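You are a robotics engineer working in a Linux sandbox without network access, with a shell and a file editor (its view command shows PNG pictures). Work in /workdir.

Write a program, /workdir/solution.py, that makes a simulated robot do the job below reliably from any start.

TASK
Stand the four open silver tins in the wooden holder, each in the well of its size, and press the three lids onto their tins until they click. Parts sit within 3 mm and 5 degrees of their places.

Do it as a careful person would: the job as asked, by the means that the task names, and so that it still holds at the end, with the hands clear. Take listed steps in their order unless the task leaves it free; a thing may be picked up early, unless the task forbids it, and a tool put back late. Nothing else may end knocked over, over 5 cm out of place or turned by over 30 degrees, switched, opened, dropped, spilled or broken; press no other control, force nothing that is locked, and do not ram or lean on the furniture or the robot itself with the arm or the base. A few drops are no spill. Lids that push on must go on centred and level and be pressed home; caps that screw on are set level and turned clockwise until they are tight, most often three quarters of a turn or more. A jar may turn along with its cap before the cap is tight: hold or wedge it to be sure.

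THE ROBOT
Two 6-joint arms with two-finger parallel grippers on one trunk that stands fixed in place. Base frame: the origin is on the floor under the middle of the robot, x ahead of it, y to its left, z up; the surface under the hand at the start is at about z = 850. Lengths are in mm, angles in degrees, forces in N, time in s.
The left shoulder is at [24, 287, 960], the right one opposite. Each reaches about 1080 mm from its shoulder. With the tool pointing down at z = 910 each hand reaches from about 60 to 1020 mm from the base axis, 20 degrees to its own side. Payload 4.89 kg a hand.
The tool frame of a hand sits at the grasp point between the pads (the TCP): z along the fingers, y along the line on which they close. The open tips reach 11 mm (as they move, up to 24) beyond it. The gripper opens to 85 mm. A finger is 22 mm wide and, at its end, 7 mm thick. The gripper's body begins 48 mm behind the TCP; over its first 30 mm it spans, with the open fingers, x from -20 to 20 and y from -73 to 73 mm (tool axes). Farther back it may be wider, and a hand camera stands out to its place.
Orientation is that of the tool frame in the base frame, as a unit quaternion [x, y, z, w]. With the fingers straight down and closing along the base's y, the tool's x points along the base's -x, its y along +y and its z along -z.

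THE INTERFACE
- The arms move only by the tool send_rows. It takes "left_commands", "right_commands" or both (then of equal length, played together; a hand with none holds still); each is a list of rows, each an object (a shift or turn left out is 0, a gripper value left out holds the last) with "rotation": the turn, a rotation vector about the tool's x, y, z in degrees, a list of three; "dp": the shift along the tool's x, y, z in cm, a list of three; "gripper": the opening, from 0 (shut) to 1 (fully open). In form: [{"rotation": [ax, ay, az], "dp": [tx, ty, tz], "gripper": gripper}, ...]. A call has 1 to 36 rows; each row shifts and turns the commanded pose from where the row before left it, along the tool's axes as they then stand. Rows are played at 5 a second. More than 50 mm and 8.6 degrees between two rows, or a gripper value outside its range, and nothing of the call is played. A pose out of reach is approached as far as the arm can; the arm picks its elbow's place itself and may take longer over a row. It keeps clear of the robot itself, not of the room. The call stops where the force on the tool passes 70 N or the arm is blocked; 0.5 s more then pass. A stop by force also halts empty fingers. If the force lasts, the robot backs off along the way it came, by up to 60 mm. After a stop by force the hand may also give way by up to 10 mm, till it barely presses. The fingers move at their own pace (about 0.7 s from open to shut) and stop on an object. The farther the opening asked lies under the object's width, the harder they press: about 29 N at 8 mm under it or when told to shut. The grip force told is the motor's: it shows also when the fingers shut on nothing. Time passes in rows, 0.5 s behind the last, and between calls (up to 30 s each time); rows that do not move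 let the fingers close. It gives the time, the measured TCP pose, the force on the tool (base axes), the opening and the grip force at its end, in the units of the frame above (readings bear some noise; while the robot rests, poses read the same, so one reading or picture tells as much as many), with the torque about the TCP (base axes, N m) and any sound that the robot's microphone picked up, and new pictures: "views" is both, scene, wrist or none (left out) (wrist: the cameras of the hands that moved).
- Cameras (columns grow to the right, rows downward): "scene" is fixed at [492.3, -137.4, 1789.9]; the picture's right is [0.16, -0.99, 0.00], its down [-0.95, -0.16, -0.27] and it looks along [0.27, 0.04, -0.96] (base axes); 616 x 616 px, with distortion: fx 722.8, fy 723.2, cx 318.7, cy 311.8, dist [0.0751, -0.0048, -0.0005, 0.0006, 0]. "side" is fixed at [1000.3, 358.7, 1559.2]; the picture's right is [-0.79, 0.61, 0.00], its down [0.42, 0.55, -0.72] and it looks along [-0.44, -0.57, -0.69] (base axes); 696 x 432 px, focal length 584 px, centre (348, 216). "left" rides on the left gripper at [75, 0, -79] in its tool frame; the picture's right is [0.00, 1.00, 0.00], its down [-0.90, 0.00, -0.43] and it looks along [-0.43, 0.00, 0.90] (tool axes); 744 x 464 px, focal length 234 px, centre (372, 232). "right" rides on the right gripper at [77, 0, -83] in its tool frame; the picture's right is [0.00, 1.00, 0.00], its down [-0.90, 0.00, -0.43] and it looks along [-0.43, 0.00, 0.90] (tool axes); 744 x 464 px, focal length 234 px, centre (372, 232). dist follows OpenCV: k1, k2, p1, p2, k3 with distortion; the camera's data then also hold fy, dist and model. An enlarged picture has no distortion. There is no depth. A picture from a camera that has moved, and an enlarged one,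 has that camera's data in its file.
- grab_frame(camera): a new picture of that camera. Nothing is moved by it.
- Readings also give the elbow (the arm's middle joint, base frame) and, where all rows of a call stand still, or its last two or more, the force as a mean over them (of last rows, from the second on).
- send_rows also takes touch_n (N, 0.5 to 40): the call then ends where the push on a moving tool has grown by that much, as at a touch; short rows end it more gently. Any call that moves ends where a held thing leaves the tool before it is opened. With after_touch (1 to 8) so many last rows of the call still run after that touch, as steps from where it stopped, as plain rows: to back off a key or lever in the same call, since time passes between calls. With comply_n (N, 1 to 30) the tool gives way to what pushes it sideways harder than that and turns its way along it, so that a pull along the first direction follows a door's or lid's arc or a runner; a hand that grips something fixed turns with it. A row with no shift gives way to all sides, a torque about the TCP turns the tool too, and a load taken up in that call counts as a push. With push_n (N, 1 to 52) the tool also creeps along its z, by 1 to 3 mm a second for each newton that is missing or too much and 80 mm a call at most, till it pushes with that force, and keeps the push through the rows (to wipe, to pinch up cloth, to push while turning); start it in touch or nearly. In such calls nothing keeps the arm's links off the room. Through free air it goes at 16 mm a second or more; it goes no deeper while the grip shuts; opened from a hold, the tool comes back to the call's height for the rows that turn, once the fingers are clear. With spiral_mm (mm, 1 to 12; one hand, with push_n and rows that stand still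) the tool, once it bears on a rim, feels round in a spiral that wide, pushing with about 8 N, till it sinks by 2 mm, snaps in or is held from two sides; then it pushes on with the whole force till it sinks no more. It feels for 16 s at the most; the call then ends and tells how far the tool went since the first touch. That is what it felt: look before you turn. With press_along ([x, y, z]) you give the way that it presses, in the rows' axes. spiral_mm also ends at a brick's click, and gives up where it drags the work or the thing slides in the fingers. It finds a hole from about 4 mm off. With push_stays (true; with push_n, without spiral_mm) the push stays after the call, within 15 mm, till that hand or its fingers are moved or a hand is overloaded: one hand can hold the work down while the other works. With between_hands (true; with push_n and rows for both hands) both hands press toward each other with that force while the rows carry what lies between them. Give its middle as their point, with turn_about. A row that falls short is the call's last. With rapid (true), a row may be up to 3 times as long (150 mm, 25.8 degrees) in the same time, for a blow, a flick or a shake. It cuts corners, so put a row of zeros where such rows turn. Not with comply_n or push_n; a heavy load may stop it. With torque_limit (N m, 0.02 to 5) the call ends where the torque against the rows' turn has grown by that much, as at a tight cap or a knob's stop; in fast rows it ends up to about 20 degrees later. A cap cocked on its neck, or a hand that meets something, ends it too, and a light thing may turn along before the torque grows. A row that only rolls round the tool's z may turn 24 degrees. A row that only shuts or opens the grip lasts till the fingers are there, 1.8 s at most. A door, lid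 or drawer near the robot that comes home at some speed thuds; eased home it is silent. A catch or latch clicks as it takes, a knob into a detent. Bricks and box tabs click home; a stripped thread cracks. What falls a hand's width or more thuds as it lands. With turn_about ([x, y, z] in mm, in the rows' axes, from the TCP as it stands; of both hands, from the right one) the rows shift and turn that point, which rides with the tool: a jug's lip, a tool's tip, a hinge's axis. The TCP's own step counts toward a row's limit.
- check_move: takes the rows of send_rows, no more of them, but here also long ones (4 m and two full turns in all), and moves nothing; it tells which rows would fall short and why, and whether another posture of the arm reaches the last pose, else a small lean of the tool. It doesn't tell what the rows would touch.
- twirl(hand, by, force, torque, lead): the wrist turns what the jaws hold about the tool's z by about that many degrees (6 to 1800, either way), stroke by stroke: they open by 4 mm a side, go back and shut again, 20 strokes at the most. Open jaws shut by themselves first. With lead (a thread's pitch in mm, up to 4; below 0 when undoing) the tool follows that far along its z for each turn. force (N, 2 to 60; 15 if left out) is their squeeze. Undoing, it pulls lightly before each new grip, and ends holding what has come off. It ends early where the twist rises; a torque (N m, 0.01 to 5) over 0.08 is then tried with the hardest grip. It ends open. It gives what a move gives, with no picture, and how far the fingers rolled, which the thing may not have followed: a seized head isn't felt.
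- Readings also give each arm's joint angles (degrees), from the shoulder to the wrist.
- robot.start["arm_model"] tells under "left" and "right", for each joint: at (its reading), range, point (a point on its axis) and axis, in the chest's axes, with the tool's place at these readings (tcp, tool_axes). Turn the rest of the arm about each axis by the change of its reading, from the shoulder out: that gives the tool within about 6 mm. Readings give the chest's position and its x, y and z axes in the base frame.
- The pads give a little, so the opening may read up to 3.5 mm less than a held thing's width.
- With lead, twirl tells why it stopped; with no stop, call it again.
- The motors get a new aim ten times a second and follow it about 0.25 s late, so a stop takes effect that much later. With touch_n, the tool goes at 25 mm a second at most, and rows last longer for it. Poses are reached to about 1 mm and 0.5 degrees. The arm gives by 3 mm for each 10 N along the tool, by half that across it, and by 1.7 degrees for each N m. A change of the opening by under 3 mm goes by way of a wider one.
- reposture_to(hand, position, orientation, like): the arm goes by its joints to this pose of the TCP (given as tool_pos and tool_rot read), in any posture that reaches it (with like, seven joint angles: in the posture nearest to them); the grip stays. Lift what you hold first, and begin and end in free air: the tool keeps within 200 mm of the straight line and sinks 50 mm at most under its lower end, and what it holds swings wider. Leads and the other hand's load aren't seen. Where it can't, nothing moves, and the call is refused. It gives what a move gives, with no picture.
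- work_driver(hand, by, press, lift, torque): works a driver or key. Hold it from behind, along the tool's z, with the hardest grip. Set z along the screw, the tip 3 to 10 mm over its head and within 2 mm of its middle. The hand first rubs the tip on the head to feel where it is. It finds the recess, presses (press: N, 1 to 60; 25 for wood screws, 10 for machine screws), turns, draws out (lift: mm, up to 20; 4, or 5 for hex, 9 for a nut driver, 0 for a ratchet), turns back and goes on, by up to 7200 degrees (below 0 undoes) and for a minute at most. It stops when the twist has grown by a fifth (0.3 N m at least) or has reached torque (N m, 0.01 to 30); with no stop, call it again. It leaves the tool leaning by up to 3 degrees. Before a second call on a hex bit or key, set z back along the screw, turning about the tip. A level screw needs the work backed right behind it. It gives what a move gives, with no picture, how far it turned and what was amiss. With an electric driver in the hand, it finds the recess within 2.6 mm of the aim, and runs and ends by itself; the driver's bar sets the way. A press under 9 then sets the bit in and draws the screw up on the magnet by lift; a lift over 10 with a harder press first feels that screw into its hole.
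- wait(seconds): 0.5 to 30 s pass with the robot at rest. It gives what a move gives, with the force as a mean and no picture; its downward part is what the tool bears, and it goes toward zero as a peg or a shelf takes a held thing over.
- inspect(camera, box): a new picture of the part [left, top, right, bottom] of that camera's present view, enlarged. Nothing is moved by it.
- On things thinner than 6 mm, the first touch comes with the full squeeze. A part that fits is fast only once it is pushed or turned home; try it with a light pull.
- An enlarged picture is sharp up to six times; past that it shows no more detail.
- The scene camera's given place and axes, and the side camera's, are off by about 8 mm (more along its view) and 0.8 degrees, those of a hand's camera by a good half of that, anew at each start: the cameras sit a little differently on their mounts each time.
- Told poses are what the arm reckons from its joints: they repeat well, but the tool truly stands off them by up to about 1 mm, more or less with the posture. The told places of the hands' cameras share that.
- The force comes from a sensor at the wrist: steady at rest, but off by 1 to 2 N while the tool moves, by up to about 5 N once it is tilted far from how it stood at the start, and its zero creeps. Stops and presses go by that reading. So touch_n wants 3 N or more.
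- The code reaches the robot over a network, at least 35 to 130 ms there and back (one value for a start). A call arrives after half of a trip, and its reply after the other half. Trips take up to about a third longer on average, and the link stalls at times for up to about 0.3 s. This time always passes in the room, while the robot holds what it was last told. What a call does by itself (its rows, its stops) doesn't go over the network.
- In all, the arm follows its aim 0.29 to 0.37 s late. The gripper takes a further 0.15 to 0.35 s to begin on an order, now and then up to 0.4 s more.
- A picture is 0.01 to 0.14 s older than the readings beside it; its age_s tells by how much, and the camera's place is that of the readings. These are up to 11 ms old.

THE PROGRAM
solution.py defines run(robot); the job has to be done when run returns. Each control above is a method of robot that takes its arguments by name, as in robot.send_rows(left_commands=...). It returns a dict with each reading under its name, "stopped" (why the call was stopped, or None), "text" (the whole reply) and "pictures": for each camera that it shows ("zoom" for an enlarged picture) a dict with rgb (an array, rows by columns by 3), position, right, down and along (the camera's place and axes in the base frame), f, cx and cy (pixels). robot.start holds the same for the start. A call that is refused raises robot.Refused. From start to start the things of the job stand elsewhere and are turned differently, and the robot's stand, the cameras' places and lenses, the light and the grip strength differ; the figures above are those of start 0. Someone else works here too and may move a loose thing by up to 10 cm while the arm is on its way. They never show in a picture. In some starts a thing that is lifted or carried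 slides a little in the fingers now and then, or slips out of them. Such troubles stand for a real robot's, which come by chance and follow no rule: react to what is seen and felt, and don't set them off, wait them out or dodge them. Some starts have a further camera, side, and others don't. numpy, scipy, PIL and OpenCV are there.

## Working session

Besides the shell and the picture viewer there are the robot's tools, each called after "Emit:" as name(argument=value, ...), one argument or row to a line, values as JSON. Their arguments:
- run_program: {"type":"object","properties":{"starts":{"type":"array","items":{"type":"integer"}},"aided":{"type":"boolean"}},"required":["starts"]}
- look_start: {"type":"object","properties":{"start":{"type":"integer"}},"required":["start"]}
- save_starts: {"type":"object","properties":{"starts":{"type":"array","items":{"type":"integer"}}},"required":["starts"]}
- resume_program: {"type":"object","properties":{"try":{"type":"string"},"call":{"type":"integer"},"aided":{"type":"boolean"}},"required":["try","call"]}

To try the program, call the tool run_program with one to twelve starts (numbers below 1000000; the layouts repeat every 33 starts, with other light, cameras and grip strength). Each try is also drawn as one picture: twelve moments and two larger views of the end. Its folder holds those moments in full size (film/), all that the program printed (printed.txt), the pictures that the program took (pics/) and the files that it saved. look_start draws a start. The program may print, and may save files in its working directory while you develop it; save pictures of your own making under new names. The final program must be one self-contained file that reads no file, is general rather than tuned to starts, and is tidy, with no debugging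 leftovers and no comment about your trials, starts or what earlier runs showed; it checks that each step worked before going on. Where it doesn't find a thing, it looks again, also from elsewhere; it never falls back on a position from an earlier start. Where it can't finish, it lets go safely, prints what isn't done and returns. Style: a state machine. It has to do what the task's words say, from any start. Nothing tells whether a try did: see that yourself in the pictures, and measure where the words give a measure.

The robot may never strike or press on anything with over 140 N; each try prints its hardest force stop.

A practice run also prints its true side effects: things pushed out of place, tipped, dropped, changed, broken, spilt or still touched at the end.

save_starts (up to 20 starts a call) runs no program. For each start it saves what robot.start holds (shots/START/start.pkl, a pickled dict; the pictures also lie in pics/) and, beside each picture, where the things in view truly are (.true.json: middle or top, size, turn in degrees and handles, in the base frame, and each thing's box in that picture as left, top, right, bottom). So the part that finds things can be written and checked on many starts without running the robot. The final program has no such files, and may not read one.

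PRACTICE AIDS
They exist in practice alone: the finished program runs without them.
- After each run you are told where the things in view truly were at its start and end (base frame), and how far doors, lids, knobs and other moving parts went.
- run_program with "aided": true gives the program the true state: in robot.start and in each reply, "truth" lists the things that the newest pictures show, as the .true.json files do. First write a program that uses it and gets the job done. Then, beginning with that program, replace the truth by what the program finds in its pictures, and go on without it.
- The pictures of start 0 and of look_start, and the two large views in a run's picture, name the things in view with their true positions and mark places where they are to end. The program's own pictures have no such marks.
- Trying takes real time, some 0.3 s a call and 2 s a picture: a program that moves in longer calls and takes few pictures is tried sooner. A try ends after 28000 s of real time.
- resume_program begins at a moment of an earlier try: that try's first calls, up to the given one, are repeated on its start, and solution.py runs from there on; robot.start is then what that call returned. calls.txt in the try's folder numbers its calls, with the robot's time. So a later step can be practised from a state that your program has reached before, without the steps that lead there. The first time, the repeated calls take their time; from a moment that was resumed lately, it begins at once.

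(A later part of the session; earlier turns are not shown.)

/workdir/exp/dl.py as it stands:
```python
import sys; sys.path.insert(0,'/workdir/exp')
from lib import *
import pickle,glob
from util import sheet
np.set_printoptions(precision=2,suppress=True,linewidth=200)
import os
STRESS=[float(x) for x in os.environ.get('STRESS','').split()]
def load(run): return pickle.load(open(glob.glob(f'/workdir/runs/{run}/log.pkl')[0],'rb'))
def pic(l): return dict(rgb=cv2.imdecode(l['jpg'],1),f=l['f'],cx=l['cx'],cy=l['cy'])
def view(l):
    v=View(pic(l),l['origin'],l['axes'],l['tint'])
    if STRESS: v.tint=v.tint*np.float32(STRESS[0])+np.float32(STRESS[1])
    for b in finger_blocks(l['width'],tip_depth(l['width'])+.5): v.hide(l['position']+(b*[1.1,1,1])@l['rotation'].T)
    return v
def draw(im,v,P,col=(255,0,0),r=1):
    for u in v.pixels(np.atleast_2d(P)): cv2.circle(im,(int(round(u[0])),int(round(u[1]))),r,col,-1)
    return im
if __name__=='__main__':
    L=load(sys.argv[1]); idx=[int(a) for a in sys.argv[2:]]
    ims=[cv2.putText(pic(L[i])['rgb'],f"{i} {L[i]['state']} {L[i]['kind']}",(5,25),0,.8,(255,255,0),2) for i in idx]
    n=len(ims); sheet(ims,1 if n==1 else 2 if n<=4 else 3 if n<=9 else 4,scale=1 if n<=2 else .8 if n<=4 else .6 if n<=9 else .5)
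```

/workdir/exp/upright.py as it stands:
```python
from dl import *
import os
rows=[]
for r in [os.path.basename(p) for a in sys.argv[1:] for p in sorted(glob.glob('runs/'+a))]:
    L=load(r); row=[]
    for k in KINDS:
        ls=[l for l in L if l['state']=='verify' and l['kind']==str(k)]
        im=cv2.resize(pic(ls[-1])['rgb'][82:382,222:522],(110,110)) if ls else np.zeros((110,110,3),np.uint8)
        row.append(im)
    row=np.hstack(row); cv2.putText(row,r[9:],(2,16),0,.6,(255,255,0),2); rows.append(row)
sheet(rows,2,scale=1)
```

```bash
cd /workdir && ls && ls runs | tail -20 && python3 exp/upright.py '025_*'
```

```text
build.sh
exp
mont.py
pics
runs
shots
solution.py
src
start0
023_start21
023_start3
023_start4
023_start7
024_start20
024_start22
024_start23
024_start24
024_start29
024_start3
025_start108
025_start109
025_start111
025_start112
025_start114
025_start116
025_start119
025_start122
025_start125
025_start132
```

```bash
cd /workdir && cat src/e_job.py
```

```text
# ---------------------------------------------------------------------------------------------
# The job
# ---------------------------------------------------------------------------------------------

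SURVEY_PLACES = [(790, -190), (790, 130), (560, 0)]
SEARCH_PLACES = SURVEY_PLACES + [(640, -330), (640, 330), (900, -280), (900, 0), (900, 280)]
MOST_TRIES = 10             # for each part
MOST_SETBACKS = 40          # in all
STUCK = 4.5                 # a part that stays this far above its place hasn't found the opening


class State(Enum):
    CALIBRATE = auto()
    SURVEY = auto()
    CHOOSE = auto()
    LOCATE = auto()
    STUDY = auto()
    SEARCH = auto()
    PICK = auto()
    TURN_OVER = auto()
    SET_DOWN = auto()
    SEAT = auto()
    CAP = auto()
    PRESS = auto()
    VERIFY = auto()
    INSPECT = auto()
    RECOVER = auto()
    FINISH = auto()
    DONE = auto()


class Job:
    """The state machine: each state is the method of its name, and returns the next state."""

    def __init__(self, robot):
        self.robot = robot
        self.arms = [Arm(robot, "right"), Arm(robot, "left")]
        self.arm = self.arms[0]             # the one at work; the other is parked
        self.scene = Scene()
        self.tries = Counter()
        self.kind = self.part = self.plan = None
        self.last_seen = dict.fromkeys(KINDS, FREE_TABLE)
        self.visited, self.unsearched = [], []      # places, in this try to find the part
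        self.rim_pattern = None             # of the held part, as it looked when it was taken

    def run(self):
        state, setbacks = State.CALIBRATE, 0
        while state is not State.DONE:
            try:
                state = getattr(self, state.name.lower())()
            except (Setback, ValueError, self.robot.Refused) as setback:
                print(f"{state.name.lower()} ({self.kind or 'setting up'}): {setback}")
                setbacks += 1
                state = {MOST_SETBACKS: State.FINISH, MOST_SETBACKS + 1: State.DONE}.get(setbacks, State.RECOVER)
        undone = ", ".join(str(kind) for kind in KINDS if kind not in self.scene.done)
        print(f"Not in place: {undone}." if undone else "All four tins stand in their wells, and the lids are on.")

    # States ----------------------------------------------------------------------------------

    def calibrate(self):
        for arm in self.arms:
            for y in (250, 130, 370, 190):
                arm.move(Pose(np.array([440.0, arm.side * y, TABLE_Z + 120])), opening=FULL_OPENING)
                with suppress(Setback):
                    arm.calibrate()
                    break
            arm.move(self.parking(arm))
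        if any(arm.table_tint is None for arm in self.arms):
            print("A hand camera can't be calibrated.")
            return State.FINISH
        return State.SURVEY

    def survey(self):
        """Look over the table, and on till the holder has been seen."""
        earlier = self.scene.holder
        for count, place in enumerate(SEARCH_PLACES):
            if count < len(SURVEY_PLACES) or self.scene.holder is earlier:
                self.scan(np.array([*place, BOARD_Z]), 240)
        if self.scene.holder is earlier:
            print("The holder can't be found.")
            return State.FINISH
        return State.CHOOSE

    def choose(self):
        """All tins come before the lids; a part that gave trouble waits till the others had their turn."""
        waiting = [kind for kind in KINDS if kind not in self.scene.done and self.tries[kind] < MOST_TRIES
                   and (not kind.is_lid or TINS[kind.size] in self.scene.done)]
        if not waiting:
            return State.INSPECT
        self.kind = min(waiting, key=lambda kind: (kind.is_lid, self.tries[kind] // 3))
        self.plan, self.visited, self.unsearched = None, [], [self.last_seen[self.kind][:2], *SEARCH_PLACES]
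        self.tries[self.kind] += 1
        return State.LOCATE

    def locate(self):
        """Take a fresh, near look at the next place where the part may be."""
        unvisited = (lead for lead in self.leads() if all(flat_distance(lead, old) > 20 for old in self.visited))
        place = next(unvisited, None)
        if place is None:
            return State.SEARCH
        self.visited.append(place)
        self.scan(place, 140)
        self.part = self.scene.parts().get(self.kind)
        if self.part and flat_distance(self.part.centre, place) < 40:
            return State.VERIFY if self.is_home(self.part) else State.PICK
        near = next((lead for lead in self.leads() if flat_distance(lead, place) < 25), None)
        if near is None:
            return State.LOCATE
        self.visited.append(near)
        return State.STUDY

    def study(self):
        """Look from several sides at the place just visited, where a part seems to lean or lie tipped."""
        place, views = self.visited[-1], []
        for pose in filter(None, (vantage(self.arm, place, 85 * UP, swing) for swing in (-65, 0, 65))):
            self.travel(pose, opening=FULL_OPENING)
            views.append(self.arm.look(place, 75))
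        others = self.scene.others(self.kind)
        missing = [kind for kind in KINDS if kind not in {self.kind, *(other.kind for other in others)}]
        self.part = study_part(views, [self.kind, *missing], place, others) if len(views) > 1 else None
        if self.part:
            self.scene.note(self.part)
        return State.PICK if self.part and self.part.kind == self.kind else State.LOCATE

    def search(self):
        if not self.unsearched:
            self.tries[self.kind] += MOST_TRIES // 2
            raise Setback("it can't be found")
        self.scan(np.array([*self.unsearched.pop(0), BOARD_Z]), 220)
        return State.LOCATE

    def pick(self):
        part, kind = self.part, self.kind
        self.last_seen[kind] = part.centre
        self.plan = plan = plan_move(self.arms, part, self.goal.centre, self.scene.obstacles(without=part))
        if not plan:
            raise Setback("no hand can get at it")
        arm, grasp = self.use(plan.arm), plan.grasp
        self.travel(grasp.raised(HOVER), opening=plan.opening)
        if part.is_level:
            seen = self.find_again(part, arm.look(part.centre + UP * part.half_height, kind.radius + 35))
            if seen.opens_upward != part.opens_upward:
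                self.part = seen
                self.tries[kind] += 1
                return State.PICK if self.tries[kind] < MOST_TRIES else State.CHOOSE
            grasp, part = grasp.shifted(seen.centre - part.centre), seen
        arm.take(part, grasp)
        self.scene.forget(part)
        if plan.route is not Route.TO_GOAL:
            return State.SET_DOWN if plan.route is Route.TO_TABLE else State.TURN_OVER
        self.rim_pattern = arm.rim_patterns([np.zeros(3)], [0.0])[0, 0]
        return State.CAP if kind.is_lid else State.SEAT

    def turn_over(self):
        """Swing the held part upright in the air, where the other hand takes it from above."""
        giver, taker = sorted(self.arms, key=lambda arm: arm is not self.arm)
        meeting = FREE_TABLE + [0, 150 * taker.side, 350]       # nearer to the giver, its wrist can't bend so far
        aside = Pose(meeting + [60, 300 * giver.side, -20], 38.0 * taker.side)
        grasp = Pose(meeting, -52.0 * taker.side).bringing(UP * (tip_depth(giver.width) - 3), meeting)
        self.travel(aside)
        try:
            giver.move(replace(aside, lean=self.plan.grasp.lean + 180).bringing(giver.held.centre, meeting), step=30)
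            taker.lift(HOVER - taker.above(grasp), step=45)
            taker.move(grasp.raised(HOVER), opening=giver.width + 16)
            part = pinpoint(giver.load, taker.look(meeting, self.kind.radius + 35)) or giver.load
            taker.take(part, grasp.shifted(part.centre - meeting))
            giver.grip(giver.width + 12)
            self.arm, self.plan.release = taker, replace(grasp, yaw=0.0)
        finally:
            if not taker.held:
                taker.grip(taker.width + 12)
            taker.lift(HOVER)
            giver.move(aside, step=30)
            idle = taker if self.arm is giver else giver
            idle.move(self.parking(idle))
        return State.SET_DOWN

    def set_down(self):
        """Put the held part on the free table, turned as planned, to take it anew from there."""
        arm, release = self.arm, self.plan.release
        load = arm.held.moved(release.rotation, release.position)
        release = release.bringing(arm.held.centre, self.scene.obstacles().free_spot() + UP * load.half_height)
        self.travel(release.raised(HOVER))
        arm.move(release.raised(10), step=15)
        if not arm.feel(release.raised(-14), step=1.5):
            raise Setback("the table isn't felt")
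        self.let_go()
        return State.SURVEY if self.plan.route is Route.TO_GOAL else State.CHOOSE

    def seat(self):
        arm, kind = self.arm, self.kind
        self.travel(self.plan.release.raised(HOVER))
        self.check_grip()
        view = arm.look(self.scene.holder.centre, 190)
        view.hide(arm.load.outline(2.0))
        holder = fit_holder([view], self.scene.holder, (6.0, 2.5))
        if not holder:
            raise Setback("the holder isn't where it was")
        self.scene.holder = holder
        if self.insert(self.goal.centre, 8) > STUCK:
            raise Setback("it doesn't go into its well")
        self.let_go()
        return State.VERIFY

    def cap(self):
        arm, tin = self.arm, self.scene.holder.home(TINS[self.kind.size])
        self.travel(self.plan.release.raised(HOVER))
        self.check_grip()
        view = arm.look(self.goal.centre, tin.kind.radius + 35)
        view.hide(arm.load.outline(1.0))
        shift = self.find_again(tin, view).centre - tin.centre
        if self.insert(self.goal.centre + shift, 14) > STUCK and not arm.clicked:
            raise Setback("it doesn't go onto its tin")
        self.let_go()
        return State.VERIFY

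    def press(self):
        """Press the middle of a lid that is on its tin with the shut fingertips."""
        arm, over_lid = self.arm, self.part.top + UP * HOVER
        hover = vantage(arm, over_lid, [PAD_HALF, 0, tip_depth(0)])     # leaning, they press with their near edge
        if hover and not hover.lean:
            hover = hover.bringing(UP * tip_depth(0), over_lid)
        self.travel(hover, opening=0)
        pose = hover.raised(-HOVER)
        arm.move(pose.raised(8), step=15)
        arm.feel(pose.raised(-24), step=1, force=30)
        proud = arm.above(pose)
        arm.lift(HOVER)
        if abs(proud) > (3.0 if arm.clicked else 1.5):
            raise Setback("it isn't pressed home")
        self.scene.done.add(self.kind)
        return State.CHOOSE

    def verify(self):
        """See that the part stands level at its goal."""
        goal = self.goal
        self.travel(vantage(self.arm, goal.top, 70 * UP), opening=FULL_OPENING)
        self.part = self.find_again(goal, self.arm.look(goal.top, self.kind.radius + 35))
        self.scene.note(self.part)
        if not self.is_home(self.part):
            raise Setback("it isn't at its place")
        if self.kind.is_lid:
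            return State.PRESS
        self.scene.done.add(self.kind)
        return State.CHOOSE

    def inspect(self):
        """A last look at the holder; whatever is no longer in its place is taken up again."""
        self.scan(self.scene.holder.centre, 130)
        parts = self.scene.parts()
        uppermost = [kind for kind in self.scene.done if kind.is_lid or LIDS.get(kind.size) not in self.scene.done]
        astray = {kind for kind in uppermost if kind not in parts or not self.is_home(parts[kind])}
        self.scene.done -= astray
        return State.CHOOSE if astray else State.FINISH

    def recover(self):
        """Get clear after a setback; put down what is held, or else look where the part has got to."""
        arm = self.arm
        if not self.scene.holder:
            return State.CALIBRATE
        if arm.held:
            arm.lift(20, step=10)
            self.plan.release = replace(self.plan.release, yaw=0.0)
            return State.SET_DOWN
        self.rise(opening=max(arm.width + 8, 20))
        below = np.array([*arm.pose.place(UP * 20)[:2], BOARD_Z])
        if self.plan:
            self.last_seen[self.kind] = below
        self.scan(below, 200)
        return State.CHOOSE

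    def finish(self):
        if self.arm.held:
            self.arm.feel(self.arm.pose.raised(TABLE_Z - self.arm.load.centre[2]), step=3)
            self.let_go()
        self.rise()
        self.arm.move(self.parking(self.arm))
        return State.DONE

    # Helpers ---------------------------------------------------------------------------------

    @property
    def goal(self):
        return self.scene.holder.home(self.kind)

    def leads(self):
        return self.scene.leads(self.kind, self.last_seen[self.kind])

    def is_home(self, part):
        return part.tilt < 5 and np.linalg.norm(part.centre - self.scene.holder.home(part.kind).centre) < HOME_RANGE

    @staticmethod
    def parking(arm):
        return Pose(np.array([420.0, arm.side * 430.0, TABLE_Z + 250]))

    def nearest_arm(self, place):
        return min(self.arms, key=lambda arm: flat_distance(arm.base, place) - (60 if arm is self.arm else 0))

    def use(self, arm):
        if arm is not self.arm:
            self.travel(self.parking(self.arm))
            self.arm = arm
        return arm

    def travel(self, target, opening=None):
        """Go to a pose, high enough over everything on the way."""
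        if not target:
            raise Setback("the place is out of reach")
        arm, way, obstacles = self.arm, way_to(self.arm, target), self.scene.obstacles()
        width = max(arm.width, opening or 0)
        body = hand_points(width, tip_depth(min(arm.width, FULL_OPENING if opening is None else opening)))
        body = np.vstack([body, arm.held.outline()]) if arm.held else body
        level = max(pose.position[2] + obstacles.shortfall(pose.place(body)) for pose in poses_along(way))
        step = 30 if arm.held else 45
        if level > arm.position[2] + 1:
            arm.lift(level - arm.position[2], step=20)
        for corner in way[1:]:
            if corner is not target or level > target.position[2] + 3:
                arm.move(corner.raised(max(0.0, level - corner.position[2])), step, opening)
        arm.move(target, step, opening)

    def rise(self, opening=None):
        if self.arm.position[2] < TRAVEL_Z + 15:
            if opening:
                self.arm.grip(opening)
            self.arm.lift(HOVER)

    def let_go(self):
        part = self.arm.load
        self.last_seen[part.kind] = part.centre
        self.scene.note(part)
        self.arm.grip(self.arm.width + 9)
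        self.arm.lift(HOVER)

    def scan(self, place, distance):
        """Look at a place from two sides, and bring the scene up to date there."""
        arm, views = self.use(self.nearest_arm(place)), []
        for sideways in (-42, 42):
            self.travel(vantage(arm, place, [0, sideways, distance]), opening=FULL_OPENING)
            views.append(arm.look(place, 0.9 * (distance + 100)))
        self.scene.update(views)
        self.last_seen.update({kind: part.centre for kind, part in self.scene.parts().items()})

    @staticmethod
    def find_again(part, view):
        seen = pinpoint(part, view)
        if not seen:
            raise Setback(f"the {part.kind} isn't where it was expected")
        return seen

    def check_grip(self):
        """See whether the part has slid in the fingers since it was taken, and follow it if so."""
        steps, tilts = np.arange(-8, 8.5, 0.5), np.array([0.0, -6.0, 6.0, -12.0, 12.0])
        shifts = lattice(steps, [0], steps)
        likeness = self.arm.rim_patterns(shifts, tilts) @ self.rim_pattern
        doubts = np.linalg.norm(shifts @ self.arm.rotation.T * [0.035, 0.035, 0.012], axis=1)     # it mostly sinks
        likeness -= doubts + 0.012 * np.abs(tilts)[:, None]
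        tilt, shift = np.unravel_index(likeness.argmax(), likeness.shape)
        if tilts[tilt] or likeness.max() < 0.25:
            raise Setback("it has turned in the fingers")
        self.arm.held.centre += shifts[shift]

    def insert(self, centre, force):
        """Lower the held part till its middle is at this centre; returns by how much it stays above."""
        arm = self.arm
        home, arm.clicked = self.plan.release.bringing(arm.held.centre, centre), False
        arm.move(home.raised(16), step=15)
        arm.move(home.raised(12), step=2)
        arm.feel(home.raised(-4), step=1)
        if arm.above(home) > STUCK:         # a firmer push lets it slide in over the rounded edge
            arm.feel(arm.pose.raised(-12), step=1, force=9)
        if arm.above(home) > STUCK:
            arm.work_in()
        needs_push = arm.above(home) > 0.5 or (self.kind.is_lid and not arm.clicked)
        if needs_push and arm.above(home) < STUCK:
            arm.feel(arm.pose.raised(-10), step=1, force=force)
        return arm.above(home)


def run(robot):
    Job(robot).run()
```

View /workdir/pics/a.png

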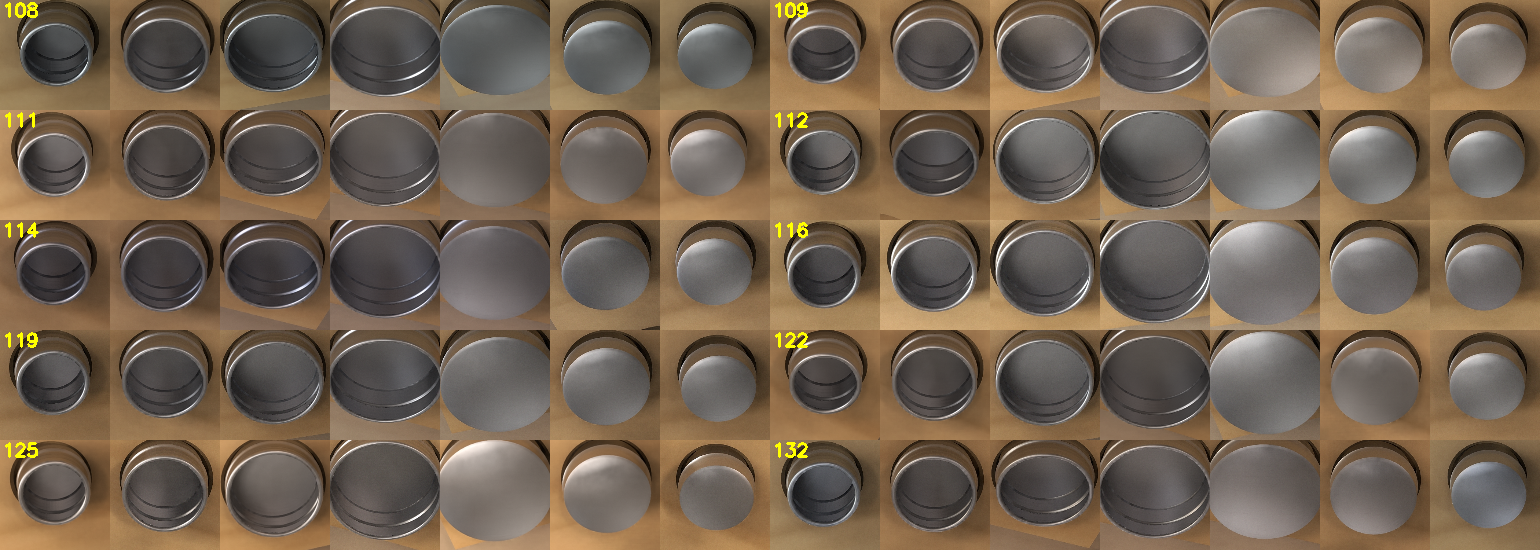

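```bash
cd /workdir && for r in runs/025_*; do echo "== $r"; cat $r/printed.txt | head -20; echo "snaps: $(grep -ci snap $r/dev.txt)  short: $(grep -c SHORT $r/dev.txt)"; done; cat exp/ev.sh exp/upright.py
```

```text
== runs/025_start108
All four tins stand in their wells, and the lids are on. t 405.9
snaps: 3  short: 0
== runs/025_start109
pick (small tin): the small tin isn't where it was expected
verify (large lid): the large lid isn't where it was expected
All four tins stand in their wells, and the lids are on. t 461.6
snaps: 3  short: 0
== runs/025_start111
pick (tiny lid): the tiny lid isn't where it was expected
All four tins stand in their wells, and the lids are on. t 406.2
snaps: 3  short: 0
== runs/025_start112
All four tins stand in their wells, and the lids are on. t 385.2
snaps: 3  short: 0
== runs/025_start114
All four tins stand in their wells, and the lids are on. t 343.8
snaps: 3  short: 0
== runs/025_start116
All four tins stand in their wells, and the lids are on. t 405.5
snaps: 3  short: 0
== runs/025_start119
All four tins stand in their wells, and the lids are on. t 361.1
snaps: 3  short: 0
== runs/025_start122
All four tins stand in their wells, and the lids are on. t 346.0
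snaps: 3  short: 0
== runs/025_start125
All four tins stand in their wells, and the lids are on. t 409.4
snaps: 3  short: 0
== runs/025_start132
All four tins stand in their wells, and the lids are on. t 411.0
snaps: 3  short: 0
#!/bin/bash
# events with look numbers: ev.sh RUN
awk '/^   look/{n=$2} /^   DROP/{print n,$0} /^   plan/{print n,$0} /^   study/{print n,$0} /^[a-zA-Z]/{print n,$0} /^== (turn_over|press)/{print n,$0}' runs/$1/dev.txt | sed "s/np.float64//g; s/array//g; s/  */ /g; s/'//g; s/(\[/[/g; s/\])/]/g" | grep -v "test drop" | cut -c1-${2:-170}
from dl import *
import os
rows=[]
for r in [os.path.basename(p) for a in sys.argv[1:] for p in sorted(glob.glob('runs/'+a))]:
    L=load(r); row=[]
    for k in KINDS:
        ls=[l for l in L if l['state']=='verify' and l['kind']==str(k)]
        im=cv2.resize(pic(ls[-1])['rgb'][82:382,222:522],(110,110)) if ls else np.zeros((110,110,3),np.uint8)
        row.append(im)
    row=np.hstack(row); cv2.putText(row,r[9:],(2,16),0,.6,(255,255,0),2); rows.append(row)
sheet(rows,2,scale=1)
```

```bash
cd /workdir && exp/ev.sh 025_start109; grep -n "verify (large lid)" -B40 -A25 runs/025_start109/dev.txt | cut -c1-220
```

```text
9 plan [ 779.7 -281. 872.5] tilt 0 brg 0 (right, [ 780.7, -282.2, 898.3], -50, 10, [840.7, 80.9, 899.8], 20, 10, TO_GOAL, 4.2)
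16 plan [ 904.8 -135.5 872.5] tilt 0 brg 0 (right, [ 904. , -135.6, 896.5], 10, 2, [837.5, 8. , 898. ], 20, 2, TO_GOAL, 0.1)
17 pick (small tin): the small tin isnt where it was expected
21 plan [ 870.2 -201.4 872.5] tilt 0 brg 0 (right, [ 869.4, -201.2, 896.5], -10, 2, [837.5, 8.1, 898. ], 20, 2, TO_GOAL, 0.4)
28 plan [ 816.6 -159.1 871.5] tilt 0 brg 0 (left, [ 817.4, -159.6, 897.4], -30, 16, [911.6, 78.8, 898.9], -10, 16, TO_GOAL, 8.6)
35 plan [ 915.6 -251. 874. ] tilt 0 brg 0 (right, [ 917.8, -251. , 895.4], 0, 16, [912.5, 9.3, 896.9], 20, 16, TO_GOAL, 10.6)
42 plan [735.5 106.1 855. ] tilt 0 brg 0 (right, [737.2, 108.2, 874.4], 50, 16, [912.5, 8.3, 902.9], 20, 16, TO_GOAL, 14.1)
47 verify (large lid): the large lid isnt where it was expected
53 study [907.5 6.1 887.2] (large lid, [908.3, 6.6, 887.1], 13, -166, 0.02)
53 plan [908.3 6.6 887.1] tilt 13 brg -166 (right, [906.9, 6.2, 904.8], 14, 17, [562.4, 1.4, 872.6], 30, 4, TO_TABLE, 3.6)
55 plan [559.3 -0.5 855. ] tilt 0 brg 0 (left, [561.7, -1.9, 874.4], -30, 16, [912.9, 7.1, 902.9], -10, 16, TO_GOAL, 14.0)
60 == press large lid t=347.0 n=208
62 plan [728.8 5.2 855. ] tilt 0 brg 0 (left, [728.8, 5.2, 875.1], -30, 0, [838.1, 7.6, 900.6], -50, 0, TO_GOAL, 5.9)
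67 == press small lid t=394.4 n=237
69 plan [738.8 -54.8 855. ] tilt 0 brg 0 (left, [738.8, -54.8, 875.9], -30, 0, [838.1, 79.6, 901.4], 0, 0, TO_GOAL, 6.2)
74 == press tiny lid t=441.5 n=266
76 All four tins stand in their wells, and the lids are on.
105-   plan [ 915.6 -251.   874. ] tilt 0 brg 0 ('right', array([ 917.8, -251. ,  895.4]), 0, 16, array([912.5,   9.3, 896.9]), 20, 16, 'TO_GOAL', 10.6)
106-   look 36 right [ 918.8 -251.5  939.8]
107-   disc (array([ 0.2, -0.2,  0. ]), 'r 26.04/26.60 sh 0.93', array([ 915.8, -251.2,  886. ]))
108-   call 116 right {'touch_n': 4.0} [918.3, -251.3, 895.4] F [0.3, -0.1, 0.1] w 63.1   []
109-   call 117 right {} [918.3, -251.3, 895.6] F [0.2, 0.0, 0.1] w 53.2   []
110-   look 37 right [ 918.3 -251.3  895.6]
111-== seat large tin t=183.1 n=118
112-   look 38 right [913.3   9.5 941.8]
113-   grip zero 0.69 [(0.0, 0.69, [0.0, 0.0]), (-6.0, 0.48, [1.0, -7.5]), (6.0, 0.4, [-8.0, 6.5])]
114-   look 39 right [913.3   9.5 941.8]
115-   holder (array([874. ,  43.4, 872. ]), np.float64(-0.11))
116-   call 126 right {'touch_n': 4.0} [912.1, 8.0, 897.2] F [0.4, -0.2, 0.5] w 53.2  stopped in row 16 (right hand): the force on the tool change []
117-   call 127 right {} [912.0, 8.0, 897.2] F [0.1, -0.6, -0.2] w 62.3   []
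118-== verify large tin t=200.0 n=128
119-   look 40 right [893.3   1.4 955.4]
120-   disc (array([-0.3, -0.7,  0. ]), 'r 26.30/26.60 sh 0.99', array([909.6,   6.6, 887.5]))
121-== choose large tin t=202.6 n=131
122-== locate large lid t=202.6 n=131
123-   look 41 left [745.8 145.7 994.1]
124-   look 42 left [723.3  65.2 995.3]
125-   scene [('tiny tin', [839, 81, 874], 0, 0.3), ('small tin', [839, 8, 874], 0, 0.0), ('medium tin', [911, 81, 873], 0, 0.0), ('large tin', [910, 7, 876], 0, 0.0), ('large lid', [735, 106, 855], 0, 0.4), ('small lid'
126-== pick large lid t=211.6 n=136
127-   plan [735.5 106.1 855. ] tilt 0 brg 0 ('right', array([737.2, 108.2, 874.4]), 50, 16, array([912.5,   8.3, 902.9]), 20, 16, 'TO_GOAL', 14.1)
128-   look 43 right [736.9 108.2 918.9]
129-   disc (array([ 0.2, -2. ,  0. ]), 'r 26.97/27.40 sh 0.97', array([735.7, 104.1, 860. ]))
130-   call 142 right {'touch_n': 4.0} [737.2, 106.6, 874.6] F [0.8, -0.4, 0.1] w 67.3   []
131-   call 143 right {} [737.2, 106.7, 874.7] F [0.5, -0.2, 0.1] w 55.5   []
132-   look 44 right [737.2 106.7 874.7]
133-== cap large lid t=227.6 n=144
134-   look 45 right [912.4   8.  947.8]
135-   grip zero 0.18 [(0.0, 0.51, [-3.0, 5.0]), (-6.0, 0.43, [5.0, -1.0]), (6.0, 0.51, [3.0, -4.0])]
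136-   look 46 right [912.4   8.  947.8]
137-   disc (array([ 0. , -0.6,  0. ]), 'r 26.38/26.60 sh 0.98', array([910. ,   6.8, 887.5]))
138-   call 152 right {'touch_n': 4.0} [908.4, 6.5, 912.5] F [0.4, -0.4, 0.3] w 55.5  stopped in row 11 (right hand): the force on the tool change []
139-   call 153 right {'touch_n': 9} [908.4, 6.7, 908.6] F [0.8, 0.1, 1.8] w 55.5  stopped in row 12 (right hand): the force on the tool change []
140-   call 154 right {'touch_n': 14} [908.3, 6.7, 908.6] F [0.5, 0.0, 2.1] w 55.5  stopped in row 11 (right hand): the force on the tool change []
141-   call 155 right {} [908.9, 6.9, 907.3] F [0.4, -0.3, -0.8] w 65.0   []
142-== verify large lid t=249.0 n=156
143-   look 47 right [893.9   1.2 956.1]
144-   disc (array([-1.5, -1.3,  0. ]), 'r 28.99/27.40 sh 0.42', array([908.5,   6. , 888.5]))
145:verify (large lid): the large lid isn't where it was expected
146-== recover large lid t=250.4 n=158
147-   look 48 right [ 838.    26.9 1056.3]
148-   look 49 right [ 873.4  -50.9 1058.1]
149-   holder (array([873.9,  43.2, 872. ]), np.float64(-0.0))
150-   scene [('tiny tin', [839, 79, 874], 0, 0.1), ('small tin', [838, 7, 874], 0, 0.1), ('medium tin', [910, 78, 873], 0, 0.6), ('small lid', [728, 6, 855], 0, 0.5), ('tiny lid', [739, -56, 855], 0, 0.1)] n 22 bowls [[
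151-== choose large lid t=253.9 n=162
152-== locate large lid t=253.9 n=162
153-   fit fit_tipped large lid [1029.7 -499.6  852.1] [1029.5 -496.1  876.5] 72 0.68
154-   fit fit_tipped large lid [1029.3 -463.1  865.7] [1024.6 -478.1  881.9] 72 0.67
155-   fit fit_tipped large lid [ 930.3 -473.   859. ] [ 933.5 -463.8  868. ] 150 0.36
156-   fit fit_tipped large lid [ 975.4 -453.8  911.2] [ 990.  -451.6  915.2] 96 0.44
157-   fit fit_tipped large lid [1026.2 -324.9  876.8] [1017.2 -312.3  876.9] 108 0.3
158-   fit fit_tipped large lid [1023.5 -366.3  907.8] [1031.8 -359.8  895.7] 54 0.31
159-   fit fit_tipped large lid [1004.8 -286.3  870.7] [1001.3 -292.4  883.1] 72 0.31
160-   fit fit_tipped large lid [979.5 135.2 857. ] [981.8 125.2 864.5] 27 1.99
161-   fit fit_leaning large lid [979.5 135.2 857. ] [991.  122.1 866.4] 32 1.21
162-   fit fit_tipped large lid [1025.8 -353.2  904. ] [1030.5 -358.1  890.5] 116 0.34
163-   fit fit_tipped large lid [1040.9 -330.3  851.1] [1038.1 -329.1  874.2] 55 0.64
164-   fit fit_tipped large lid [1076.6 -390.7  849.8] [1070.  -398.9  866.3] 30 0.57
165-   fit fit_tipped large lid [1061.1 -365.9  857.5] [1051.7 -372.5  875. ] 59 0.45
166-   fit fit_tipped large lid [1047.8 -342.3  854.7] [1042.1 -352.8  876. ] 67 0.52
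167-   fit fit_tipped large lid [1055.1 -354.2  855.9] [1048.9 -365.7  875.5] 59 0.51
168-   fit fit_tipped large lid [ 997.4 -460.3  889.1] [1012.1 -463.7  895.4] 89 0.62
169-   fit fit_tipped large lid [1032.8 -306.7  847.7] [1020.1 -310.5  865.8] 32 0.83
170-   fit fit_leaning large lid [911.2  79.1 880.6] [905.9  82.  868.1] 153 1.12
```

```bash
cd /workdir && cat src/a_vision.py
```

```text
"""Stand four open tins in their wells in the wooden holder and press the three lids on.

Everything is found with the hand cameras, which are first calibrated on the robot's own fingers.
Lengths are in mm, angles in degrees and forces in N; poses are in the base frame.
"""
import math
from collections import Counter
from contextlib import suppress
from copy import deepcopy
from dataclasses import dataclass, field, replace
from enum import Enum, auto
from functools import cached_property
from itertools import product

import cv2
import numpy as np
from scipy.ndimage import distance_transform_edt, gaussian_filter1d, map_coordinates
from scipy.optimize import least_squares, linear_sum_assignment
from scipy.spatial.transform import Rotation

# ---------------------------------------------------------------------------------------------
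# The things of the job
# ---------------------------------------------------------------------------------------------

TABLE_Z = 850.0
BOARD_Z = TABLE_Z + 12.0
HOLDER_Z = TABLE_Z + 22.0
WELL_FLOOR_Z = HOLDER_Z - 8.5
HOLDER_HALF = 72.0
WELL_PLAY = 0.9             # a well's radius less its tin's
HOME_RANGE = 7.0            # a part that is seen level this near to its well's middle can only be in or on it
LID_RISE = 1.0              # a lid that is home stands this far above its tin's rim
BOWL_RADIUS, BOWL_Z = 52.0, BOARD_Z + 56.0
MAGNET_Z = TABLE_Z + 46.0
UP = np.array([0.0, 0.0, 1.0])


@dataclass(frozen=True)
class Kind:
    size: str
    is_lid: bool
    radius: float           # where the fingers hold it
    height: float
    face_radius: float      # of the silver disc that it shows from above

    def __str__(self):
        return f"{self.size} {'lid' if self.is_lid else 'tin'}"


TINS = {"tiny": Kind("tiny", False, 13.4, 21.0, 13.1), "small": Kind("small", False, 16.7, 21.0, 16.4),
        "medium": Kind("medium", False, 20.2, 19.0, 20.0), "large": Kind("large", False, 26.7, 24.0, 26.6)}
LIDS = {"large": Kind("large", True, 28.4, 10.0, 27.4), "small": Kind("small", True, 18.3, 10.0, 17.2),
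        "tiny": Kind("tiny", True, 15.0, 10.0, 13.9)}
KINDS = [*TINS.values(), *LIDS.values()]    # in this order, few open tins in the holder can swallow a dropped part
WELLS = {"large": (36.0, -36.0), "medium": (36.0, 36.0), "small": (-36.0, -36.0), "tiny": (-36.0, 36.0)}


@dataclass
class Part:
    """A tin or lid: its middle, and the axis that points up when it stands the right way."""
    kind: Kind
    centre: np.ndarray
    axis: np.ndarray = field(default_factory=UP.copy)
    misfit: float = 0.0

    @property
    def tilt(self):
        return angle_between(self.axis, UP)

    @property
    def top(self):
        return self.centre + self.axis * self.kind.height / 2

    @property
    def foot(self):
        return self.centre - self.axis * self.kind.height / 2

    @property
    def is_level(self):
        return not 3 < self.tilt < 177

    @property
    def opens_upward(self):
        return (self.axis[2] > 0) != self.kind.is_lid

    @property
    def face_radius(self):
        """Of the disc that it shows from above when it is level."""
        return self.kind.face_radius + (0.6 if self.kind.is_lid and self.opens_upward else 0.0)

    @property
    def half_height(self):
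        """How far it extends above and below its middle."""
        cos = abs(self.axis[2])
        return self.kind.height / 2 * cos + self.kind.radius * math.sqrt(max(0.0, 1 - cos * cos))

    def outline(self, margin=0.0):
        ring = circle(self.axis, 24) * (self.kind.radius + margin)
        return np.vstack([self.top + self.axis * margin + ring, self.foot - self.axis * margin + ring])

    def covers(self, place):
        return flat_distance(self.centre, place) < self.kind.radius + 6

    def depth(self, points):
        """How deep points lie in or under it."""
        across = np.linalg.norm((points - self.centre)[..., :2], axis=-1)
        return np.minimum(self.kind.radius - across, self.centre[2] + self.half_height - points[..., 2])

    def moved(self, rotation, shift):
        return replace(self, centre=rotation @ self.centre + shift, axis=rotation @ self.axis)


@dataclass
class Holder:
    centre: np.ndarray      # of its top face
    yaw: float

    def place(self, xy):
        xy = np.asarray(xy, float)
        return self.centre + np.concatenate([xy, np.zeros(xy.shape[:-1] + (1,))], -1) @ turn(UP, self.yaw).T

    def well(self, size):
        return self.place(WELLS[size])

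    def home(self, kind):
        """A part as it is to end."""
        top = WELL_FLOOR_Z + TINS[kind.size].height + (LID_RISE if kind.is_lid else 0.0)
        return Part(kind, np.array([*self.well(kind.size)[:2], top - kind.height / 2]))

    def corners(self):
        return self.place(HOLDER_HALF * np.array([[1, 1], [-1, 1], [-1, -1], [1, -1]]))


# ---------------------------------------------------------------------------------------------
# Geometry
# ---------------------------------------------------------------------------------------------

def unit(v):
    return v / np.linalg.norm(v, axis=-1, keepdims=True)


def angle_between(a, b):
    return math.degrees(math.acos(np.clip(unit(a) @ unit(b), -1, 1)))


def turn(axis, degrees):
    return Rotation.from_rotvec(np.asarray(axis, float) * math.radians(degrees)).as_matrix()


def heading(degrees):
    return np.array([math.cos(math.radians(degrees)), math.sin(math.radians(degrees)), 0.0])


def bearing(v):
    return math.degrees(math.atan2(v[1], v[0]))


def wrap(degrees):
    return (degrees + 180.0) % 360.0 - 180.0


def flat_distance(a, b):
    return math.hypot(a[0] - b[0], a[1] - b[1])


def square_to(axis):
    """Two unit vectors square to an axis (or to each of several axes)."""
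    helper = np.where(np.abs(axis[..., 2:]) > 0.9, [0.0, 1.0, 0.0], UP)
    first = unit(np.cross(helper, axis))
    return first, np.cross(axis, first)


def circle(axis, count):
    first, second = square_to(axis[..., None, :])
    angles = np.linspace(0, 2 * np.pi, count, endpoint=False)[:, None]
    return np.cos(angles) * first + np.sin(angles) * second


def lattice(xs, ys, zs):
    return np.stack(np.meshgrid(xs, ys, zs, indexing="ij"), -1).reshape(-1, 3).astype(float)


def disc_kernel(diameter):
    return cv2.getStructuringElement(cv2.MORPH_ELLIPSE, (diameter, diameter))


# ---------------------------------------------------------------------------------------------
# Seeing
# ---------------------------------------------------------------------------------------------

SILVER = 0.33               # the tint of the tins; the table's is 0, the board's about 0.16, the holder's -0.27
ASKEW_MISFIT = 0.27         # what a leaning or tipped part explains worse than this is something else
OPENING_SHADE = 0.72        # seen from the side, a tin's inside is darker than the table by more than this


class View:
    """A picture with its camera's pose. Its layers are tint (blue over red, against the table's)
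    and light (brightness); both are logarithms, and NaN where the picture is hidden."""

    def __init__(self, picture, origin, axes, table_tint=0.0):
        rgb = cv2.GaussianBlur(picture["rgb"].astype(np.float32), (0, 0), 1.0) + 8.0
        self.tint = np.log(rgb[..., 2] / rgb[..., 0]) - np.float32(table_tint)
        self.light = np.log(rgb.mean(2))
        self.origin, self.axes = origin, axes
        self.focal, self.middle = picture["f"], np.array([picture["cx"], picture["cy"]]) - 0.5

    def pixels(self, points):
        local = (points - self.origin) @ self.axes
        return self.middle + self.focal * local[..., :2] / np.maximum(local[..., 2:], 1.0)

    def sample(self, layer, points):
        px = self.pixels(points)
        return map_coordinates(layer, [px[..., 1], px[..., 0]], order=1, cval=np.nan)

    def sees(self, points):
        return np.isfinite(self.sample(self.tint, np.atleast_2d(points)))

    def hide(self, points):
        """Blank what lies behind the convex body that these points span."""
        mask = np.zeros(self.tint.shape, np.uint8)
        px = np.clip(self.pixels(points), -5000, 5000).round().astype(np.int32)
        cv2.fillConvexPoly(mask, cv2.convexHull(px), 1)
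        self.tint[mask > 0] = self.light[mask > 0] = np.nan

    def onto(self, points, z):
        """Slide points along their lines of sight to a height."""
        rays = points - self.origin
        return self.origin + rays * (z - self.origin[2]) / rays[..., 2:]

    def edges(self, layer, points, outward, span, least):
        """Near each point, where the layer falls most steeply going outward; and whether that place
        could be seen and whether it has an edge of at least that slope per mm."""
        offsets = np.linspace(-span - 0.5, span + 0.5, 61)
        step = offsets[1] - offsets[0]
        profiles = self.sample(layer, points[:, None] + offsets[None, :, None] * outward[:, None])
        seen = np.isfinite(profiles).all(1)
        slopes = -gaussian_filter1d(np.nan_to_num(profiles), max(1.0, 0.25 / step), axis=1, order=1, mode="nearest")
        rows, best = np.arange(len(points)), slopes[:, 2:-2].argmax(1) + 2
        before, peak, after = slopes[rows, best - 1], slopes[rows, best], slopes[rows, best + 1]
        fine = np.clip(0.5 * (before - after) / np.minimum(before - 2 * peak + after, -1e-9), -1, 1)
        found = points + outward * (offsets[best] + step * fine)[:, None]
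        return found, seen, seen & (peak / step > least)


class Grid:
    """A rectangle of the table, seen from above."""

    def __init__(self, low, high, step):
        self.low, self.step = np.array(low, float), step
        self.xs, self.ys = (np.arange(a, b, step) for a, b in zip(low, high))
        self.shape = len(self.xs), len(self.ys)

    def points(self, z):
        return lattice(self.xs, self.ys, [z]).reshape(*self.shape, 3)

    def cells(self, points):
        index = np.round((points[..., :2] - self.low) / self.step).astype(int)
        return tuple(np.clip(index[..., k], 0, self.shape[k] - 1) for k in (0, 1))

    def mask(self, points):
        """The cells under the convex body that these points span."""
        mask = np.zeros(self.shape, np.uint8)
        corners = np.round((points[:, :2] - self.low) / self.step).astype(np.int32)[:, ::-1]
        cv2.fillConvexPoly(mask, cv2.convexHull(np.ascontiguousarray(corners)), 1)
        return mask > 0


WORK_AREA = Grid((380, -620), (1080, 560), 2.0)


def silver_share(view, grid, z):
    """From above: 0 on the ground around, 1 on bright metal, NaN where hidden."""
    tint = view.sample(view.tint, grid.points(z))
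    hidden = ~np.isfinite(tint)
    filled = cv2.GaussianBlur(np.where(hidden, 0.0, tint).astype(np.float32), (0, 0), 0.6)
    bridged = np.where(hidden, 1.0, cv2.medianBlur(filled, 5)).astype(np.float32)
    ground = np.clip(cv2.morphologyEx(bridged, cv2.MORPH_OPEN, disc_kernel(int(72 / grid.step) | 1)), 0, SILVER - 0.13)
    return np.where(hidden, np.nan, (filled - ground) / (SILVER - ground))


def round_spots(view):
    """The middles (at a tin's height) and radii of the circles around which the tint falls outward, however faintly."""
    points, radii = WORK_AREA.points(BOARD_Z + 8), np.arange(11.0, 33.0, 1.5)
    tint = view.sample(view.tint, points)
    slopes = np.nan_to_num(np.gradient(tint))
    slopes /= np.hypot(*slopes) + 0.012
    offsets = np.mgrid[-18:19, -18:19] * WORK_AREA.step
    distances, scores = np.maximum(np.hypot(*offsets), 1.0), []
    for radius in radii:
        ring = np.maximum(0.0, 1 - np.abs(distances - radius) / 2.5)
        scores.append(-sum(cv2.filter2D(slope, -1, ring * offset / distances / ring.sum())
                           for slope, offset in zip(slopes, offsets)))
    best, sizes, spots = np.max(scores, axis=0), radii[np.argmax(scores, axis=0)], []
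    best[~(cv2.blur(np.nan_to_num(tint), (7, 7)) > 0.2 * SILVER)] = 0
    while best.max() > 0.42:
        cell = np.unravel_index(best.argmax(), best.shape)
        spots.append((points[cell], sizes[cell]))
        best[np.linalg.norm(points - points[cell], axis=-1) < sizes[cell]] = 0
    return spots


def silver_spots(view):
    """The middles (at a tin's height) and radii of the silver patches that could be a tin or lid."""
    z = BOARD_Z + 8
    mask = (np.nan_to_num(silver_share(view, WORK_AREA, z)) > 0.55).astype(np.uint8)
    mask = cv2.morphologyEx(cv2.morphologyEx(mask, cv2.MORPH_CLOSE, disc_kernel(3)), cv2.MORPH_OPEN, disc_kernel(3))
    depth = cv2.distanceTransform(mask, cv2.DIST_L2, 5) * WORK_AREA.step
    points, spots = WORK_AREA.points(z), []
    while depth.max() > 5.0:
        cell = np.unravel_index(depth.argmax(), depth.shape)
        radius = float(depth[cell])
        near = np.linalg.norm(points - points[cell], axis=-1) < 1.3 * radius + 5
        if radius < 35:
            spots.append((points[near & (mask > 0)].mean(0), radius))
        depth[near] = 0
    return spots


@dataclass
class Disc:
    centre: np.ndarray
    radius: float
    share: float            # how much of the outline that is in sight lies on the circle
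    coverage: float         # and how much of the whole outline does
    axis: np.ndarray = field(default_factory=UP.copy)


def fit_disc(views, centre, radius, spans):
    """Fit a level circle to the outline of a silver face. A single view leaves its height as given."""
    state, outward = np.array([*centre, radius]), circle(UP, 72)
    free = np.array([1.0, 1.0, len(views) > 1, 1.0])

    def misses(change, traces):
        middle, size = (state + change * free)[:3], state[3] + change[3]
        return np.concatenate([np.linalg.norm(view.onto(points, middle[2]) - middle, axis=1) - size
                               for view, points in traces])

    for span in spans:
        traces, in_sight = [], 0
        for view in views:
            found, seen, good = view.edges(view.tint, state[:3] + state[3] * outward, outward, span, 0.012)
            if good.sum() < 24:
                return None
            traces.append((view, found[good]))
            in_sight += seen.sum()
        fit = least_squares(misses, np.zeros(4), args=(traces,), loss="cauchy", f_scale=0.15 + 0.08 * span)
        state = state + fit.x * free
        if not 8 < state[3] < 34 or np.linalg.norm(state[:3] - centre) > 30:
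            return None
    on_circle = np.sum(np.abs(fit.fun) < 0.25 + 0.0015 * np.linalg.norm(views[0].origin - state[:3]))
    return Disc(state[:3], state[3], on_circle / in_sight, on_circle / (len(views) * len(outward)))


def openness(views, disc, kind):
    """Above 1 for an open mouth, whose wall and floor make a step in the shading; below -1 for a smooth face.
    The step is sought inside the rounded edge, and as far in as the depth of this kind of part can put it."""
    insets, least_step = (np.linspace(2.5, 6, 8), 0.047) if kind.is_lid else (np.linspace(4, 12, 17), 0.064)
    points = disc.centre + circle(disc.axis, 48)[:, None] * (disc.radius - insets)[None, :, None]
    profiles = np.concatenate([view.sample(view.light, points) for view in views])
    smooth = np.vander(insets, 2)
    steps = np.ptp(profiles - profiles @ smooth @ np.linalg.pinv(smooth), axis=1)
    in_sight = np.isfinite(steps)
    if in_sight.mean() < 0.7:
        return 0.0
    return math.log(np.percentile(steps[in_sight], 70) / least_step + 1e-6) / 0.18


def is_silver(views, disc):
    """Whether a disc is bluer than the table and than what lies around it, and isn't black."""
    inner, outer = (np.nanmedian([view.sample(view.tint, disc.centre + circle(UP, 48) * radius) for view in views])
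                    for radius in (disc.radius - 3, disc.radius + 5))
    rings = disc.centre + circle(UP, 48)[:, None] * (disc.radius - np.arange(1, 8, 2))[None, :, None]
    light = np.nanpercentile([view.sample(view.light, rings) - np.nanmedian(view.light) for view in views], 75)
    return max(0.3 * SILVER, outer + 0.04) < inner < 2 * SILVER and light > -1.0


def meeting_point(first, a, second, b):
    """Where the lines of sight through a and b come closest, and the gap between them there."""
    u, v = unit(a - first.origin), unit(b - second.origin)
    s, t = np.linalg.lstsq(np.stack([u, -v], 1), second.origin - first.origin, rcond=None)[0]
    p, q = first.origin + s * u, second.origin + t * v
    return (p + q) / 2, float(np.linalg.norm(p - q))


def paired_spots(first, second, find_spots):
    """The places and radii of the spots that both views show."""
    partners = find_spots(second)
    for a, radius in find_spots(first):
        matches = [meeting_point(first, a, second, b) for b, _ in partners]
        matches = [(gap, point) for point, gap in matches if gap < 7 and TABLE_Z - 15 < point[2] < TABLE_Z + 65]
        if matches:
            yield min(matches, key=lambda match: match[0])[1], radius


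def silver_things(first, second):
    """The level discs that two views show, and the places of the other silver things."""
    discs, others = [], []
    for find_spots in (round_spots, silver_spots):
        for point, radius in paired_spots(first, second, find_spots):
            if any(flat_distance(point, disc.centre) < disc.radius + 6 for disc in discs):
                continue
            fits = [fit_disc([first, second], point, start, (5.0, 2.5, 1.5)) for start in (radius, radius + 4)]
            disc = max(filter(None, fits), key=lambda fit: fit.share, default=None)
            if disc and disc.share > 0.7 and is_silver([first, second], disc):
                discs = [other for other in discs if flat_distance(disc.centre, other.centre) > 5] + [disc]
            elif find_spots is silver_spots:
                others.append(point)
    return discs, others
```

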